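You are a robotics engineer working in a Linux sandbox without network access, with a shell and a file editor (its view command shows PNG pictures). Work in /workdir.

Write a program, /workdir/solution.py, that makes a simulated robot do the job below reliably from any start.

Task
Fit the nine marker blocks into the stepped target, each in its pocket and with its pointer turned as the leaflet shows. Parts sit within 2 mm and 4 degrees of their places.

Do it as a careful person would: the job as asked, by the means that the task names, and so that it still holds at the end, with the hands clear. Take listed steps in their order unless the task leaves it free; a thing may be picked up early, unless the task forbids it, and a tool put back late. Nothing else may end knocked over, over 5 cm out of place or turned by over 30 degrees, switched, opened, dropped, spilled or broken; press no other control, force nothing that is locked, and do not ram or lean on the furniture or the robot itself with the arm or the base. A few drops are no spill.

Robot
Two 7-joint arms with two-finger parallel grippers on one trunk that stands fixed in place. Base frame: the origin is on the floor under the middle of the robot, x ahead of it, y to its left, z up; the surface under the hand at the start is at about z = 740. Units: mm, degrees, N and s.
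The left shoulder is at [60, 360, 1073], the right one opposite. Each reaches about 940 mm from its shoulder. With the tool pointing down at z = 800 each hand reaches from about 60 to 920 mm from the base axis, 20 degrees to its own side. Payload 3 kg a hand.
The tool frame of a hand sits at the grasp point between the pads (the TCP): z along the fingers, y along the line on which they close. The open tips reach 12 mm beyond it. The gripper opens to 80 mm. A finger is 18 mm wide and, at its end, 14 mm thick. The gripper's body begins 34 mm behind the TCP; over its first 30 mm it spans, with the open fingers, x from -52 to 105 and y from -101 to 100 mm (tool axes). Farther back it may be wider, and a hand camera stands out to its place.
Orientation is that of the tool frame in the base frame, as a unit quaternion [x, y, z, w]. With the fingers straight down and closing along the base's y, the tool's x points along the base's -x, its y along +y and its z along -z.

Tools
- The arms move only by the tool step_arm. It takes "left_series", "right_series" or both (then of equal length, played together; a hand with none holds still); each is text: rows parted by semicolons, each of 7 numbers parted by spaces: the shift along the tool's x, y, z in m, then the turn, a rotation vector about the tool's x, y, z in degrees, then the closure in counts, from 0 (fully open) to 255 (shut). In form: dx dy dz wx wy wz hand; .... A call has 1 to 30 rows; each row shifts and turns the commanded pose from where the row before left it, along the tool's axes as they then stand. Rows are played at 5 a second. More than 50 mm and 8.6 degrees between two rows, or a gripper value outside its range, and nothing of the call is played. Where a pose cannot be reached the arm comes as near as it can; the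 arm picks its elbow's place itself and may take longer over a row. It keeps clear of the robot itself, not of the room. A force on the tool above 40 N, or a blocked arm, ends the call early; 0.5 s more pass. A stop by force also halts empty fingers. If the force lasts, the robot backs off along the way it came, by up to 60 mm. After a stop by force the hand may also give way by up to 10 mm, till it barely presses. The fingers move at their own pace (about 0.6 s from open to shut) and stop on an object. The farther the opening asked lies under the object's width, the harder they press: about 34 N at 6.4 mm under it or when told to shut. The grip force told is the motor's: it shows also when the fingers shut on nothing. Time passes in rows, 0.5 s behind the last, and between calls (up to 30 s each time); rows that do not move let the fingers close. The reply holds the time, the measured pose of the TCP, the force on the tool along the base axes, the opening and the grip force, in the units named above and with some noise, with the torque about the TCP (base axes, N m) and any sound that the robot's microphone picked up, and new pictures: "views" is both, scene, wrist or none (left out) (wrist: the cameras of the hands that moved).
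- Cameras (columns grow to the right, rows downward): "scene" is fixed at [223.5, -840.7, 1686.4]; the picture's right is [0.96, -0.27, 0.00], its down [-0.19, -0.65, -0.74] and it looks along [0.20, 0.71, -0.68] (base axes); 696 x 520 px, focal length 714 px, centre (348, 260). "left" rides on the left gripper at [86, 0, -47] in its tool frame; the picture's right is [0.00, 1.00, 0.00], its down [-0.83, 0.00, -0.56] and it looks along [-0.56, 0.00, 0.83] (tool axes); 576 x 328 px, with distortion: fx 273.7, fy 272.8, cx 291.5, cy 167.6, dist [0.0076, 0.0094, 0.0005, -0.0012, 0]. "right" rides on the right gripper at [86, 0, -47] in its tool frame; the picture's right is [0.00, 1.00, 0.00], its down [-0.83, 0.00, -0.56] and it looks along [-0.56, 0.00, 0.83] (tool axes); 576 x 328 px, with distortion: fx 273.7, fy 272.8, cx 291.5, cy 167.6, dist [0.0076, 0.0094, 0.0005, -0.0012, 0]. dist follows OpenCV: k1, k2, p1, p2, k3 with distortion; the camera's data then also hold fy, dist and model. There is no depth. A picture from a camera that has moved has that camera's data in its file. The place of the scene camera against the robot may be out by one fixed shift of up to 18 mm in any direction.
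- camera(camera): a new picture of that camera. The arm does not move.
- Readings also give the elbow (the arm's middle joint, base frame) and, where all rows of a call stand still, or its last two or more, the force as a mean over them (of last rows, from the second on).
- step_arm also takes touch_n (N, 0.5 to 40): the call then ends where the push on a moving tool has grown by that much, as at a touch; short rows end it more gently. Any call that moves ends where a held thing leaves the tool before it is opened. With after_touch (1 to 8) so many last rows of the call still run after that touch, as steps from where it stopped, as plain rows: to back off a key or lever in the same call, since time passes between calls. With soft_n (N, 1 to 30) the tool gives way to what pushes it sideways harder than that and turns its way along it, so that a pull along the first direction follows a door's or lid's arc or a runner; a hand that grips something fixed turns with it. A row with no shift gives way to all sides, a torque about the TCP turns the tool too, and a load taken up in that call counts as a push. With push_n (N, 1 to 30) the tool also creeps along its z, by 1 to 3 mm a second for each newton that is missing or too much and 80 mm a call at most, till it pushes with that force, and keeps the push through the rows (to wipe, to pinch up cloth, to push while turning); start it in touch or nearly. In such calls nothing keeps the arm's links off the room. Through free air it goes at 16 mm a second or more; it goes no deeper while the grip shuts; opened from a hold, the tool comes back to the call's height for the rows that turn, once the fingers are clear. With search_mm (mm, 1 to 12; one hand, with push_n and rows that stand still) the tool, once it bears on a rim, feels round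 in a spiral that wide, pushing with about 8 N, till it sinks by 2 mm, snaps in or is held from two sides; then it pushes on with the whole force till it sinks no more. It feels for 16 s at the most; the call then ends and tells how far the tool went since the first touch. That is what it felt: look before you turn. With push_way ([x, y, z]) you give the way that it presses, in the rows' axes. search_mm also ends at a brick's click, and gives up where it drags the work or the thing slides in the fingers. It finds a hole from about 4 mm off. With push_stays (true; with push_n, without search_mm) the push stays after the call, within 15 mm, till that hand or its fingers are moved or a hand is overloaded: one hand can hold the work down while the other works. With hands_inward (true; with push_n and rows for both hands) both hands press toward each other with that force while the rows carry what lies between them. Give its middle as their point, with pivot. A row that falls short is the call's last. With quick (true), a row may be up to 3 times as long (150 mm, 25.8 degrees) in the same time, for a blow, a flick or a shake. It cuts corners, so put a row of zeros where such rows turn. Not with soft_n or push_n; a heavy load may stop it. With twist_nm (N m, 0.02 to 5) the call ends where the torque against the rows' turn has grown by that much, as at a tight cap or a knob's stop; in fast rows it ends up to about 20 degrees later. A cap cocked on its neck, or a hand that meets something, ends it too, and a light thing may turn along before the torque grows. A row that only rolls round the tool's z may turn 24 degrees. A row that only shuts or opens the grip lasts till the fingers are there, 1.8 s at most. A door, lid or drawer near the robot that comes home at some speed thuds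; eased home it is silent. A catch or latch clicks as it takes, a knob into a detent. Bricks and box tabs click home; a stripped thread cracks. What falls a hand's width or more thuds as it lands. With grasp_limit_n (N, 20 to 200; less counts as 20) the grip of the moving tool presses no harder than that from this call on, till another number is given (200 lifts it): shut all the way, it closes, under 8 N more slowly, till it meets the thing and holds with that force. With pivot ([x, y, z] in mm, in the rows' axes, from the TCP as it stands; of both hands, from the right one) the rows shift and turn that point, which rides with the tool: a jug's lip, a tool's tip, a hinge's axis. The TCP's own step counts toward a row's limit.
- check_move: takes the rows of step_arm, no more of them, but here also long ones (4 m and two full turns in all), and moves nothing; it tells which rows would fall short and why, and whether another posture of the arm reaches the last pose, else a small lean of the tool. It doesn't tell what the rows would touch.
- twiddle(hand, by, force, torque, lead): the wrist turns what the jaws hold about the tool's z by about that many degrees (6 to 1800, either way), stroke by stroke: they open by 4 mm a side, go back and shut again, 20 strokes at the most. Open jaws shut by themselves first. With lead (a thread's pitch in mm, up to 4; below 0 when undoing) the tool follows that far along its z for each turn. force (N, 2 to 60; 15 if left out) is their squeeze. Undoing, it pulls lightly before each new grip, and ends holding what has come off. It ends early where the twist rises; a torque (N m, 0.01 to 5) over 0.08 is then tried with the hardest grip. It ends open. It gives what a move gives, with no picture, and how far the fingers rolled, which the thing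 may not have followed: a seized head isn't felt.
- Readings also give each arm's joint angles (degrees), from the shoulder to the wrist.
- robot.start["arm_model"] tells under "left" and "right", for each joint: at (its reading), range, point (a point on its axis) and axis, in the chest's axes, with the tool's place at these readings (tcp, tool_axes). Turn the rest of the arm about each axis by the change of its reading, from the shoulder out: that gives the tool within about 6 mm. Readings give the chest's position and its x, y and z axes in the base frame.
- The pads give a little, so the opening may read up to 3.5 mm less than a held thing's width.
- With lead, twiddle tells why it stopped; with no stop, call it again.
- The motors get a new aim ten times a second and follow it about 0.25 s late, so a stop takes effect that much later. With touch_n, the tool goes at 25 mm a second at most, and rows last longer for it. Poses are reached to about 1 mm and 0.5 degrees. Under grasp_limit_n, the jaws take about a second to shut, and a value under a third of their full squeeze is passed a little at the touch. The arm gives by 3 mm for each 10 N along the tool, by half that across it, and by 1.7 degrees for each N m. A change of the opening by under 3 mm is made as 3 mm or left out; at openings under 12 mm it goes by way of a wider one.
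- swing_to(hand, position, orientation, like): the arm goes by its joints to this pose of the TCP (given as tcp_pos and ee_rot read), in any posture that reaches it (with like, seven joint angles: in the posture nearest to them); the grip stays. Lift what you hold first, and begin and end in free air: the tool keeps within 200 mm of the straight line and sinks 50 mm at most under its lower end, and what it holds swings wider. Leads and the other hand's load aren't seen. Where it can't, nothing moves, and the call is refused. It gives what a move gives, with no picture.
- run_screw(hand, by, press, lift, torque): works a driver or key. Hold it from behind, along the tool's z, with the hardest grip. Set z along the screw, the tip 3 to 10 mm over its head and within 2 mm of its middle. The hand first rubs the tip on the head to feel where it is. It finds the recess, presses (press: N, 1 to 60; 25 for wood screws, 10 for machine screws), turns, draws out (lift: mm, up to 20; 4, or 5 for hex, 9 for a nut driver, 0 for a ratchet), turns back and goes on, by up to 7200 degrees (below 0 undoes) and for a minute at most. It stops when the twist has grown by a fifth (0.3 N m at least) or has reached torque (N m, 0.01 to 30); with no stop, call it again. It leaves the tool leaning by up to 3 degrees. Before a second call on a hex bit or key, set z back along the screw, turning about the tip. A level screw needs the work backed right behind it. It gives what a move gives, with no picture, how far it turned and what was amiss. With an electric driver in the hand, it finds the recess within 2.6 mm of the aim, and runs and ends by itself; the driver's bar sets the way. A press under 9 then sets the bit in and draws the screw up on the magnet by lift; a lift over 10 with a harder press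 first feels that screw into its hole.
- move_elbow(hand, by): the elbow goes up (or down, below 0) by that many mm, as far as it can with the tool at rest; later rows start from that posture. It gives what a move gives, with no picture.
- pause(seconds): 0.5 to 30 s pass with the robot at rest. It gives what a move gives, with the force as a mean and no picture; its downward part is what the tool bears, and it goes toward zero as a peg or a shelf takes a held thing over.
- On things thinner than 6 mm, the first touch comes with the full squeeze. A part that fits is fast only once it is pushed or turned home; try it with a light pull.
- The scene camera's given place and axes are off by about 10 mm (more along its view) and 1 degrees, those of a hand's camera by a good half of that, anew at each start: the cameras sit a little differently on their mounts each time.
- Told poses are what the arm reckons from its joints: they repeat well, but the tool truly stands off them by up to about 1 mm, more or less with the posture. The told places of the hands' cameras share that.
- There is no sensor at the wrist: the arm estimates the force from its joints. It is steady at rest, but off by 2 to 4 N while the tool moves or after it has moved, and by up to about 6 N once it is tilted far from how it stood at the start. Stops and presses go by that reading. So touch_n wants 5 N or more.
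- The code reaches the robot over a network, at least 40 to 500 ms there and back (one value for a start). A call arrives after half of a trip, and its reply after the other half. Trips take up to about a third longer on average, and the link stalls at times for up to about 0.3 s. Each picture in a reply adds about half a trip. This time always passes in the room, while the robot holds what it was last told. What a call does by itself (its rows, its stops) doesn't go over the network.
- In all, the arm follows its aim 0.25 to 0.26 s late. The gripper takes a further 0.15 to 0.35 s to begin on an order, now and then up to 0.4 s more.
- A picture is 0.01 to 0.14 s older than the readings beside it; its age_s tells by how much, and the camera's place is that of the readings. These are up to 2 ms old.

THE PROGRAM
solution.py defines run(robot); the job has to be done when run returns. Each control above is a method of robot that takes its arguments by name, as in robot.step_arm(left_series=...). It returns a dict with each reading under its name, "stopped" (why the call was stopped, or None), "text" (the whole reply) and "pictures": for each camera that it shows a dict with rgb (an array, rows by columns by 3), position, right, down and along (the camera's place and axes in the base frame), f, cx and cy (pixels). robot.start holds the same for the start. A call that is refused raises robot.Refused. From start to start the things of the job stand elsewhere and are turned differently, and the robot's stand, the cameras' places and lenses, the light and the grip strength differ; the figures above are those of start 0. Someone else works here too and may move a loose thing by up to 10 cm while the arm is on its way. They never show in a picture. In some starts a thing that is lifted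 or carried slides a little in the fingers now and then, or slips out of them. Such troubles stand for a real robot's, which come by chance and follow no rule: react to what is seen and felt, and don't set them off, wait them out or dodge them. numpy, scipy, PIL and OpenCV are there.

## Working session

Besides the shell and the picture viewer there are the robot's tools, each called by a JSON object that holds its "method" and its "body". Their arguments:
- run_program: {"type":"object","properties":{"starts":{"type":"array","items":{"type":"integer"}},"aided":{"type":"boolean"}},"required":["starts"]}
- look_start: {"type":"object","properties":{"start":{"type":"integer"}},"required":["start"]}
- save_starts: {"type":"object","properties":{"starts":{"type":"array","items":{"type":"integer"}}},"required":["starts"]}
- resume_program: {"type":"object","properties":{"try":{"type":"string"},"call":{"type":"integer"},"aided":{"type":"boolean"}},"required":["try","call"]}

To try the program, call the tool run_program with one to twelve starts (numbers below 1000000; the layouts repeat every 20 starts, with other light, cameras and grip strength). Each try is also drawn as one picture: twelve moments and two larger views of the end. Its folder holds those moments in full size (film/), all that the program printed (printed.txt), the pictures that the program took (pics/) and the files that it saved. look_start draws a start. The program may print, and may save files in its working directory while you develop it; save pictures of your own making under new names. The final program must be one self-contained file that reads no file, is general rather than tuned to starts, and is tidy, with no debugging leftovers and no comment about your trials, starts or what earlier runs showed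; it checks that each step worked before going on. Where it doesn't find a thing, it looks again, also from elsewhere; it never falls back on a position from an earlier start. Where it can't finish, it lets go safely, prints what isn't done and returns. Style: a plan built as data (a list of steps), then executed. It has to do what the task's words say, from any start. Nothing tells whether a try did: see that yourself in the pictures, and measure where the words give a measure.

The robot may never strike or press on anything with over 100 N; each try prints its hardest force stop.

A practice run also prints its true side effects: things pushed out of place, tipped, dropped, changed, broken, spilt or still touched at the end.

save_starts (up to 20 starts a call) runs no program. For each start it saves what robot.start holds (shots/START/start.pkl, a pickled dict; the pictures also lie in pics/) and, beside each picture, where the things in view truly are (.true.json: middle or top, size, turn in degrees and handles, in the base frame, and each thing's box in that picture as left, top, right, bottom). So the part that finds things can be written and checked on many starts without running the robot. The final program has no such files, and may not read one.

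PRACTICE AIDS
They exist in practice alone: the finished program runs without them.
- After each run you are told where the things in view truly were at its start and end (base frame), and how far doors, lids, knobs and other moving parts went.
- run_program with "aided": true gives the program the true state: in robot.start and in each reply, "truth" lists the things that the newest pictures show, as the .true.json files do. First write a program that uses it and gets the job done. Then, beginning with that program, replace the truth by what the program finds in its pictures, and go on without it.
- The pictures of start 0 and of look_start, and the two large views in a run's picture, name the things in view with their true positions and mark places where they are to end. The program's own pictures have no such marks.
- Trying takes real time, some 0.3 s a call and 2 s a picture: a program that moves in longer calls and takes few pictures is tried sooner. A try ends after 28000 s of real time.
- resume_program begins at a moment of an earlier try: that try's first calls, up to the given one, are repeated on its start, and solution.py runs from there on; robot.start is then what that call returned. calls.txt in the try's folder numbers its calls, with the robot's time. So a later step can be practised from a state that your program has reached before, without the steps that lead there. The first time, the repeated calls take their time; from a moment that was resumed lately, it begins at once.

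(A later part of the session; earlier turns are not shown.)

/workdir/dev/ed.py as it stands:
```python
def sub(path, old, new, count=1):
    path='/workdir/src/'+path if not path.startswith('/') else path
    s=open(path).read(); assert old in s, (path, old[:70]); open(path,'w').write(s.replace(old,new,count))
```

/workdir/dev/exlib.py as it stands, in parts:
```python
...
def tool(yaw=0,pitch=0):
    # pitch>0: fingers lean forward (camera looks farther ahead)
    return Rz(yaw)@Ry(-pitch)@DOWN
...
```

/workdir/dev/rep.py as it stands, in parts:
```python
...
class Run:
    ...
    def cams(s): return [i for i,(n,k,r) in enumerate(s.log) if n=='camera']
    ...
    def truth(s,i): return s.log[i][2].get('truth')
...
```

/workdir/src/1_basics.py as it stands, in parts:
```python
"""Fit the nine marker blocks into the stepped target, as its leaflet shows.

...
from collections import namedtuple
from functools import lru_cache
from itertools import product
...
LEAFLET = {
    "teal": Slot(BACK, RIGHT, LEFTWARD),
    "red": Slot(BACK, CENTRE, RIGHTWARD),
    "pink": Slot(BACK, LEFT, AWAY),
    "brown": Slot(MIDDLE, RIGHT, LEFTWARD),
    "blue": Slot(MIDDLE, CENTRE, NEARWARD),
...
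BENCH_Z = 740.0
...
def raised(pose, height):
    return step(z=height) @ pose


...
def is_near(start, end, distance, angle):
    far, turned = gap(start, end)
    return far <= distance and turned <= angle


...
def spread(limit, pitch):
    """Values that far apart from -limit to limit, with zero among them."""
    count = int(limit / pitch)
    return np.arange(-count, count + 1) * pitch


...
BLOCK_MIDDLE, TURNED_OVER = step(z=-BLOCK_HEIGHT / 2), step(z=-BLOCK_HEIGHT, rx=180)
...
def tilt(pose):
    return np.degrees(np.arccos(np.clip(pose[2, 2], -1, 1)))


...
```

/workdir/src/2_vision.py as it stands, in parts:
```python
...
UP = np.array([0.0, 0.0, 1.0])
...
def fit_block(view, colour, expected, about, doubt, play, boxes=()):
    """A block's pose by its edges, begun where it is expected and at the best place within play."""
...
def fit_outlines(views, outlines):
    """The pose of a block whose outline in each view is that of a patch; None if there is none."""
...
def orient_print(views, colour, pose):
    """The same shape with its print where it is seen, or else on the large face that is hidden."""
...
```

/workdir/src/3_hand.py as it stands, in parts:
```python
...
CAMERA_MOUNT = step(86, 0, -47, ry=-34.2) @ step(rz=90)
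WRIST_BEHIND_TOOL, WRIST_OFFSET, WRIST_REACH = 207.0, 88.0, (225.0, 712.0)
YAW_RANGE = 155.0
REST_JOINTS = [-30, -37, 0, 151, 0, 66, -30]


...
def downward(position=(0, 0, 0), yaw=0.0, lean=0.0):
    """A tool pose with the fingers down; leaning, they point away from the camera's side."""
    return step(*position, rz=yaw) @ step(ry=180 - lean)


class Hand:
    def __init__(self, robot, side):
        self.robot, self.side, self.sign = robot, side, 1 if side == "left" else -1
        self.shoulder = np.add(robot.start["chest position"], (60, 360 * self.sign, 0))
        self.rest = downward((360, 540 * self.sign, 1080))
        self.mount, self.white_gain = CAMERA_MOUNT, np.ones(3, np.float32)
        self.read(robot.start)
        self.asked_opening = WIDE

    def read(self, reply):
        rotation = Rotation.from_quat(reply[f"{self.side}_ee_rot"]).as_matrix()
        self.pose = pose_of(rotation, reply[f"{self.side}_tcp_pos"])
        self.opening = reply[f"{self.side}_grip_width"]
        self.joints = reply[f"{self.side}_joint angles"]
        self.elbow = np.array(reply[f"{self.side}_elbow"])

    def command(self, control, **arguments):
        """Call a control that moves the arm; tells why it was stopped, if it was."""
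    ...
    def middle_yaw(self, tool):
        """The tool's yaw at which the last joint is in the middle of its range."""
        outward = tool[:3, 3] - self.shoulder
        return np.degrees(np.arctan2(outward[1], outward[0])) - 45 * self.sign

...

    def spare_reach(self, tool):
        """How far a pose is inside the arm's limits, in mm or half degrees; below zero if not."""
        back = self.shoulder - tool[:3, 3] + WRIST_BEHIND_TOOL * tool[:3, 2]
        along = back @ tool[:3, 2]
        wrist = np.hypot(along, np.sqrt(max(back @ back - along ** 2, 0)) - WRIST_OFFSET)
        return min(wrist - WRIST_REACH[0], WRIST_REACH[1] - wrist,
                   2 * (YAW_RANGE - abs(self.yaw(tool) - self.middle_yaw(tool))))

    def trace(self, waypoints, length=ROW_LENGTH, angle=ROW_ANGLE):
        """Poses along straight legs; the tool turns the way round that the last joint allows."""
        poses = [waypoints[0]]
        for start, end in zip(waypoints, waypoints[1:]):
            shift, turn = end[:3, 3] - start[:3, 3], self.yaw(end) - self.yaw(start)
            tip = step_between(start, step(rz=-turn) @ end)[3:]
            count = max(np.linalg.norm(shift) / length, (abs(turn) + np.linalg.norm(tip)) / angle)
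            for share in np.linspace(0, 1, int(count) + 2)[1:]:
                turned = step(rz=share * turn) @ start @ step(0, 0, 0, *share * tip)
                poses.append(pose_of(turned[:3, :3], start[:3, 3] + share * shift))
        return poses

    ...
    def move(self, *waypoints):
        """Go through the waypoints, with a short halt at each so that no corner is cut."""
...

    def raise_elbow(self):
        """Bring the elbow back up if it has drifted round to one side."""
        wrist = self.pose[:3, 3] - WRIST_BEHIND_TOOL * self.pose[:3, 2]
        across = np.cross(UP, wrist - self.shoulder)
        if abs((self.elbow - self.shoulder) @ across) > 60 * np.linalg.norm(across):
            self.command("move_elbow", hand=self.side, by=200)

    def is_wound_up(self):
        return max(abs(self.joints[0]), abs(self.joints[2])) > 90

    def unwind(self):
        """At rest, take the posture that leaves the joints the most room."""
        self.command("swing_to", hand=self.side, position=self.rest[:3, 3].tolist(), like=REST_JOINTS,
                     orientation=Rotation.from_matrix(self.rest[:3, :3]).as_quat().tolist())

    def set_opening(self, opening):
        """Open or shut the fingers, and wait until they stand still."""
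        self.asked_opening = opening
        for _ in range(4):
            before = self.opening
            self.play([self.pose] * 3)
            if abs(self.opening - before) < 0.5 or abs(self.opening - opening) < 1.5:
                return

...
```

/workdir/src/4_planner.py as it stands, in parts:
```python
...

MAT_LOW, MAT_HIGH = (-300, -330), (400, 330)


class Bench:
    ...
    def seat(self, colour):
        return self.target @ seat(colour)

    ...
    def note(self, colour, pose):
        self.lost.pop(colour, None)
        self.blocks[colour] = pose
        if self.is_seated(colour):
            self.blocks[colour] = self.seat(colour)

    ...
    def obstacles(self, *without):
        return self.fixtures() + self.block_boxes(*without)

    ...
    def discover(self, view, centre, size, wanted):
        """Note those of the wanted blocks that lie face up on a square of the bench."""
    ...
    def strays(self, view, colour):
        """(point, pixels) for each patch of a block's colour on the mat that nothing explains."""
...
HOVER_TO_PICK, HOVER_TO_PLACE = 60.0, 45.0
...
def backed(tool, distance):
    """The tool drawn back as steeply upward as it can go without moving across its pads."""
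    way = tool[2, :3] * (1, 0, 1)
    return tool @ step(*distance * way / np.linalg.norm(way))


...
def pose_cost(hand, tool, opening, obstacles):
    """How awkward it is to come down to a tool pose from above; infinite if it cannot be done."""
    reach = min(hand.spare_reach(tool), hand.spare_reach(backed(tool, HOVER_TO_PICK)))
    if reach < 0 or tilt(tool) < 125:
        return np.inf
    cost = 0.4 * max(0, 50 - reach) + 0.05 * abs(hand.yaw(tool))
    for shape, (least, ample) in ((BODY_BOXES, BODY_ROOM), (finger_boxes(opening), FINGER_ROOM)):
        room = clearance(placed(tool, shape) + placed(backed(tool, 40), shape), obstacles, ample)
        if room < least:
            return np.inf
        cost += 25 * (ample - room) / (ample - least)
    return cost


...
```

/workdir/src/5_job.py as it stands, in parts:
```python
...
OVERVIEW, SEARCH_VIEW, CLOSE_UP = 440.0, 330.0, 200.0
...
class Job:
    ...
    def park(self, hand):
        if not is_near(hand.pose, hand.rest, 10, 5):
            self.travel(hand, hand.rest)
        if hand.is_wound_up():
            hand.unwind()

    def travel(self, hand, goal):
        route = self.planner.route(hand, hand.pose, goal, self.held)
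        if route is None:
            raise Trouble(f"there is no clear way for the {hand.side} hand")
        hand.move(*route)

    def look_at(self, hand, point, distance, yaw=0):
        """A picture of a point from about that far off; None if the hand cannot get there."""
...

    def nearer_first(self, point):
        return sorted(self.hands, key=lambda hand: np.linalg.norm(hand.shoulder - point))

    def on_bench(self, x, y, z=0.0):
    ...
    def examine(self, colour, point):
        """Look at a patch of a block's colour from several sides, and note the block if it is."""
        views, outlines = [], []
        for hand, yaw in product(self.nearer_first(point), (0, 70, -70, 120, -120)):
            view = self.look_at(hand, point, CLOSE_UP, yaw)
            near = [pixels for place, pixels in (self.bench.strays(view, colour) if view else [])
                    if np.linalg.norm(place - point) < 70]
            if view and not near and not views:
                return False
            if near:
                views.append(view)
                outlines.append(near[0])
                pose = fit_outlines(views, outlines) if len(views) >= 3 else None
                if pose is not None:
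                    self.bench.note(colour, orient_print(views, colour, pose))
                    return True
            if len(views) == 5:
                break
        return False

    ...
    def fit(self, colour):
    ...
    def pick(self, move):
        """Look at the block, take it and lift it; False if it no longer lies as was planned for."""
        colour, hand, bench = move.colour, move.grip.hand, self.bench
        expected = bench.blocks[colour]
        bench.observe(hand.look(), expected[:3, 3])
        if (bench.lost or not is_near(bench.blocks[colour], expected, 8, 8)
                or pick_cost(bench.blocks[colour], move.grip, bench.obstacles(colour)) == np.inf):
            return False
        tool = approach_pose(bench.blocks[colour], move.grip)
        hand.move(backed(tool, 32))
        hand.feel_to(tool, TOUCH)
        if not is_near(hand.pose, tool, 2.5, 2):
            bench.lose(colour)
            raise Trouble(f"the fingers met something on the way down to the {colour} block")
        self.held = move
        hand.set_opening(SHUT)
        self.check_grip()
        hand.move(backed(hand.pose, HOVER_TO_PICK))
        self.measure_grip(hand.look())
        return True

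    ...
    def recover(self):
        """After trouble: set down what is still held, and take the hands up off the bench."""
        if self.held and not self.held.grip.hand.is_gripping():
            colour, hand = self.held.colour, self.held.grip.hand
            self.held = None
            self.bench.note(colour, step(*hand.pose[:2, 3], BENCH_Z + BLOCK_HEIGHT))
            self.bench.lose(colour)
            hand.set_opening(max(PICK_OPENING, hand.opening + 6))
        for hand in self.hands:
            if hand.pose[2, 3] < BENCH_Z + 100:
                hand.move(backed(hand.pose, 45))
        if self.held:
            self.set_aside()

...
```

```bash
cd /workdir && python - <<'E'
exec(open('/workdir/dev/ed.py').read())
p='3_hand.py'
sub(p,'''WRIST_BEHIND_TOOL, WRIST_OFFSET, WRIST_REACH = 207.0, 88.0, (225.0, 712.0)
YAW_RANGE = 155.0
REST_JOINTS = [-30, -37, 0, 151, 0, 66, -30]
''','''UPPER_ARM, UPPER_ARM_KINK, FOREARM, FOREARM_KINK = 326.6, 14.6, 392.8, 12.1
WRIST_BEHIND_TOOL, WRIST_OFFSET, WRIST_REACH = 207.0, 88.0, (225.0, 712.0)
YAW_RANGE, LEAST_WRIST_BEND = 155.0, -20.0
REST_POSITION, REST_JOINTS = (500, 640, 900), [-32, 13, 0, 128, 0, 39, -32]
''')
sub(p,'''        self.rest = downward((360, 540 * self.sign, 1080))
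''','''        self.rest = downward(np.multiply(REST_POSITION, (1, self.sign, 1)))
''')
s=open('/workdir/src/'+p).read(); a=s.index('    def spare_reach'); b=s.index('    def trace')
s=s[:a]+'''    def wrist(self, tool):
        """Where the forearm ends, from the shoulder."""
        behind = tool[:3, 3] - WRIST_BEHIND_TOOL * tool[:3, 2] - self.shoulder
        across = behind - (behind @ tool[:3, 2]) * tool[:3, 2]
        return behind - WRIST_OFFSET * across / np.linalg.norm(across)

    def bends(self, tool):
        """The second and the sixth joint with the elbow up; near zero each upsets the posture."""
        wrist = self.wrist(tool)
        out, reach = np.hypot(*wrist[:2]), np.linalg.norm(wrist)
        cosines = [(reach ** 2 + near ** 2 - far ** 2) / (2 * reach * near)
                   for near, far in ((UPPER_ARM, FOREARM), (FOREARM, UPPER_ARM))]
        at_shoulder, at_wrist = np.degrees(np.arccos(np.clip(cosines, -1, 1)))
        slope = np.degrees(np.arctan2(out, wrist[2]))
        lean = np.degrees(np.arctan2(tool[:2, 2] @ wrist[:2] / out, -tool[2, 2]))
        return slope - at_shoulder - UPPER_ARM_KINK, 180 - lean - slope - at_wrist - FOREARM_KINK

    def spare_reach(self, tool):
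        """How far a pose is inside the arm's limits, in mm or half degrees; below zero if not."""
        reach = np.linalg.norm(self.wrist(tool))
        return min(reach - WRIST_REACH[0], WRIST_REACH[1] - reach,
                   2 * (self.bends(tool)[1] - LEAST_WRIST_BEND),
                   2 * (YAW_RANGE - abs(self.yaw(tool) - self.middle_yaw(tool))))

'''+s[b:]
a=s.index('    def raise_elbow'); b=s.index('    def set_opening')
s=s[:a]+'''    def raise_elbow(self):
        """Bring the elbow back up if it has drifted round to one side."""
        across = np.cross(UP, self.wrist(self.pose))
        if abs((self.elbow - self.shoulder) @ across) > 70 * np.linalg.norm(across):
            self.command("move_elbow", hand=self.side, by=200)

    def is_wound_up(self):
        return max(abs(self.joints[0]), abs(self.joints[2])) > 95

    def swing_to_rest(self):
        """Go to rest by the joints, into the posture that leaves them the most room."""
        orientation = Rotation.from_matrix(self.rest[:3, :3]).as_quat()
        self.command("swing_to", hand=self.side, position=self.rest[:3, 3].tolist(),
                     orientation=orientation.tolist(), like=REST_JOINTS)

'''+s[b:]
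open('/workdir/src/'+p,'w').write(s)
p='4_planner.py'
sub(p,'''    cost = 0.4 * max(0, 50 - reach) + 0.05 * abs(hand.yaw(tool))
''','''    shoulder, wrist = hand.bends(backed(tool, HOVER_TO_PICK))
    cost = (0.4 * max(0, 50 - reach) + 0.05 * abs(hand.yaw(tool))
            + 2 * max(0, 14 - shoulder) + max(0, 20 - wrist))
''')
sub(p,'''MAT_LOW, MAT_HIGH = (-300, -330), (400, 330)
''','''MAT_LOW, MAT_HIGH = (-300, -330), (400, 330)
''')
p='5_job.py'
sub(p,'''        if not is_near(hand.pose, hand.rest, 10, 5):
            self.travel(hand, hand.rest)
        if hand.is_wound_up():
            hand.unwind()
''','''        """Take a hand to its rest; an arm that is wound up swings there from as high as it gets."""
        if not hand.is_wound_up() and not is_near(hand.pose, hand.rest, 10, 5):
            with suppress(Trouble):
                self.travel(hand, hand.rest)
        if hand.is_wound_up() or not is_near(hand.pose, hand.rest, 10, 5):
            with suppress(Trouble):
                hand.move(raised(hand.pose, max(0, hand.rest[2, 3] - hand.pose[2, 3])))
            with suppress(Trouble):
                self.travel(hand, raised(hand.rest, 130))
            hand.swing_to_rest()
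''')
sub(p,'''            if view and not near and not views:
                return False
            if near:
                views.append(view)
                outlines.append(near[0])
                pose = fit_outlines(views, outlines) if len(views) >= 3 else None
                if pose is not None:
                    self.bench.note(colour, orient_print(views, colour, pose))
                    return True
''','''            if view and bench.discover(view, point, 140, {colour}):
                return True
            if view and not near and not views:
                return False
            if near:
                views.append(view)
                outlines.append(near[0])
                pose = fit_outlines(views, outlines) if len(views) >= 3 else None
                if pose is not None:
                    bench.note(colour, fit_fallen_block(views, colour, pose, bench.obstacles()))
                    return True
''')
sub(p,'''        views, outlines = [], []
        for hand, yaw in product(self.nearer_first(point), (0, 70, -70, 120, -120)):
            view = self.look_at(hand, point, CLOSE_UP, yaw)
            near = [pixels for place, pixels in (self.bench.strays(view, colour) if view else [])
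''','''        bench, views, outlines = self.bench, [], []
        for hand, yaw in product(self.easier_first(point), (0, 70, -70, 120, -120)):
            view = self.look_at(hand, point, CLOSE_UP, yaw)
            near = [pixels for place, pixels in (bench.strays(view, colour) if view else [])
''')
sub(p,'''    def nearer_first(self, point):
        return sorted(self.hands, key=lambda hand: np.linalg.norm(hand.shoulder - point))
''','''    def easier_first(self, point):
        """The hands, by how near a point is to the middle of their reach."""
        return sorted(self.hands, key=lambda hand: abs(np.linalg.norm(hand.shoulder - point) - 680))
''')
sub(p,'nearer_first','easier_first',9)
sub(p,'''        if (bench.lost or not is_near(bench.blocks[colour], expected, 8, 8)
''','''        if (colour not in bench.blocks or not is_near(bench.blocks[colour], expected, 8, 8)
''')
sub(p,'''            if hand.pose[2, 3] < BENCH_Z + 100:
                hand.move(backed(hand.pose, 45))
''','''            if hand.pose[2, 3] < BENCH_Z + 100:
                with suppress(Trouble):
                    hand.move(backed(hand.pose, 45))
''')
sub('1_basics.py','from functools','from contextlib import suppress\nfrom functools')
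s=open('/workdir/src/2_vision.py').read()
s+='''

def fit_fallen_block(views, colour, shape, boxes):
    """A block's pose from the rough one of its shape, made exact where its print is in view."""
    pose = orient_print(views, colour, shape)
    play = dict(x=spread(4, 2), y=spread(4, 2), rx=spread(8, 4), ry=spread(8, 4))
    fits = [fit_block(view, colour, pose, pose, (3, 3, 3, 8, 8, 5), play, boxes) for view in views]
    best = max(fits, key=lambda fit: fit.support * fit.points)
    return best.pose if best.support > 0.8 and best.points > 80 else pose
'''
open('/workdir/src/2_vision.py','w').write(s)
E
python - <<'E'
exec(open('/workdir/dev/rep.py').read())
R=Run('011_start10'); h=R.hands['left']
print(h.bends(h.rest),h.bends(raised(h.rest,130)))
n=0
for i,(nm,kw,r) in enumerate(R.log):
    if nm=='move_elbow' or nm=='swing_to':
        h=R.hands[kw['hand']]; h.read(r); print(np.array(h.bends(h.pose)),np.array(h.joints)); n+=1
        if n>7: break
for name in('011_start10','011_start7'):
    R=Run(name); b=Bench(); b.target=R.target; b.leaflet=R.leaflet
    for m in re.finditer(r'(\d+) +\d+ EXAMINE (\w+) \[(.*?)\] \[(.*?)\] (.*)',R.trace):
        i=int(m[1]); c=m[2]; cams=[k for k in R.cams() if k<i][-3:]; views=[R.view(k) for k in cams]; pt=np.array(m[3].split(),float)
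        b.blocks={o:b.seat(o) for o in list(LEAFLET)[:list(LEAFLET).index(c)]}
        outs=[[px for pl,px in b.strays(v,c) if np.linalg.norm(pl-pt)<70][0] for v in views]
        sh=fit_outlines(views,outs); t0=time.time(); P=fit_fallen_block(views,c,sh,b.obstacles())
        tr=min((t for t in R.truth(cams[0]) if t['name']=='marker block'),key=lambda t:np.linalg.norm(np.array(t['centre'])-(P@BLOCK_MIDDLE)[:3,3]))
        print(c,'outline',(sh@BLOCK_MIDDLE)[:3,3]-tr['centre'],'%.0f'%tilt(sh),'refined',(P@BLOCK_MIDDLE)[:3,3]-tr['centre'],'%.0f'%tilt(P),'true tilt',tr['tilt'],'%.1fs'%(time.time()-t0))
E
```

```text
(np.float64(10.805869358912618), np.float64(36.23662568565045)) (np.float64(-1.7826688084287863), np.float64(54.72832536560292))
[-36.28  64.7 ] [-23.7 -36.6  -6.7 151.6  -4.3  64.9 -27.2]
[31.15 65.34] [ 14.9  33.2  22.9 100.4  -0.7  64.9  36.6]
[33.43 70.23] [ 26.7  34.6  16.7  95.6 -14.8  71.5  -5.5]
[-36.68  64.75] [-24.7 -36.9  -5.7 151.9  -3.6  64.9 -27.6]
[29.04 63.78] [ 16.5  30.4  19.5 104.2   1.5  63.5  34. ]
[-36.19  64.8 ] [-30.8 -36.3  -0.2 151.7   0.1  64.7 -31. ]
[-36.31  64.87] [-16.8 -37.3 -12.7 151.2  -8.4  65.5 -23.6]
[-36.58  64.66] [-12.6 -38.2 -16.8 151.6 -11.2  65.7 -21.2]
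teal outline [ 1.22 -0.2  -2.19] 3 refined [ 0.09 -0.2   0.12] 1 true tilt 0 0.8s
red outline [ 0.53  0.44 -1.09] 3 refined [-0.64  0.45  0.23] 0 true tilt 0 0.5s
brown outline [ 1.23 -0.36 -4.11] 14 refined [0.09 0.26 0.41] 21 true tilt 21 0.5s
yellow outline [ 0.54  0.29 -0.79] 5 refined [0.24 0.05 0.72] 0 true tilt 0 0.5s
purple outline [ 0.88 -0.17 -2.54] 4 refined [ 0.88 -0.17 -2.54] 176 true tilt 180 0.4s
purple outline [ 1.29  0.29 -1.21] 89 refined [ 1.29  0.29 -1.21] 89 true tilt 90 0.4s
orange outline [ 1.22 -0.02 -1.3 ] 4 refined [0.36 0.16 0.26] 4 true tilt 4 0.5s
green outline [ 1.14 -0.07 -3.54] 5 refined [ 0.75  0.24 -0.37] 1 true tilt 0 0.4s
teal outline [ 0.41 -0.19 -2.36] 2 refined [ 0.   -0.51 -0.54] 1 true tilt 0 0.5s
red outline [ 0.06  0.62 -0.19] 89 refined [-0.88  0.28  1.11] 90 true tilt 90 0.5s
red outline [ 0.31  0.01 -1.61] 35 refined [-0.34 -0.02  0.85] 146 true tilt 145 0.4s
```

```bash
cd /workdir && ls && ls dev src && wc -l src/*
```

```text
dev
pics
runs
shots
solution.py
src
start0
view
dev:
DROPS
build.py
cal004.pkl
cam.py
ed.py
exlib.py
geom.pkl
geom.py
hooks.py
montage.py
off.py
plansim.py
rec.py
rep.py
t1.py
t10.py
t11.py
t12.py
t13.py
t2.py
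t3.py
t4.py
t5.py
t6.py
t7.py
t8.py
t9.py
tex.py
why.py

src:
1_basics.py
2_vision.py
3_hand.py
4_planner.py
5_job.py
  229 src/1_basics.py
  492 src/2_vision.py
  194 src/3_hand.py
  297 src/4_planner.py
  363 src/5_job.py
 1575 total
```

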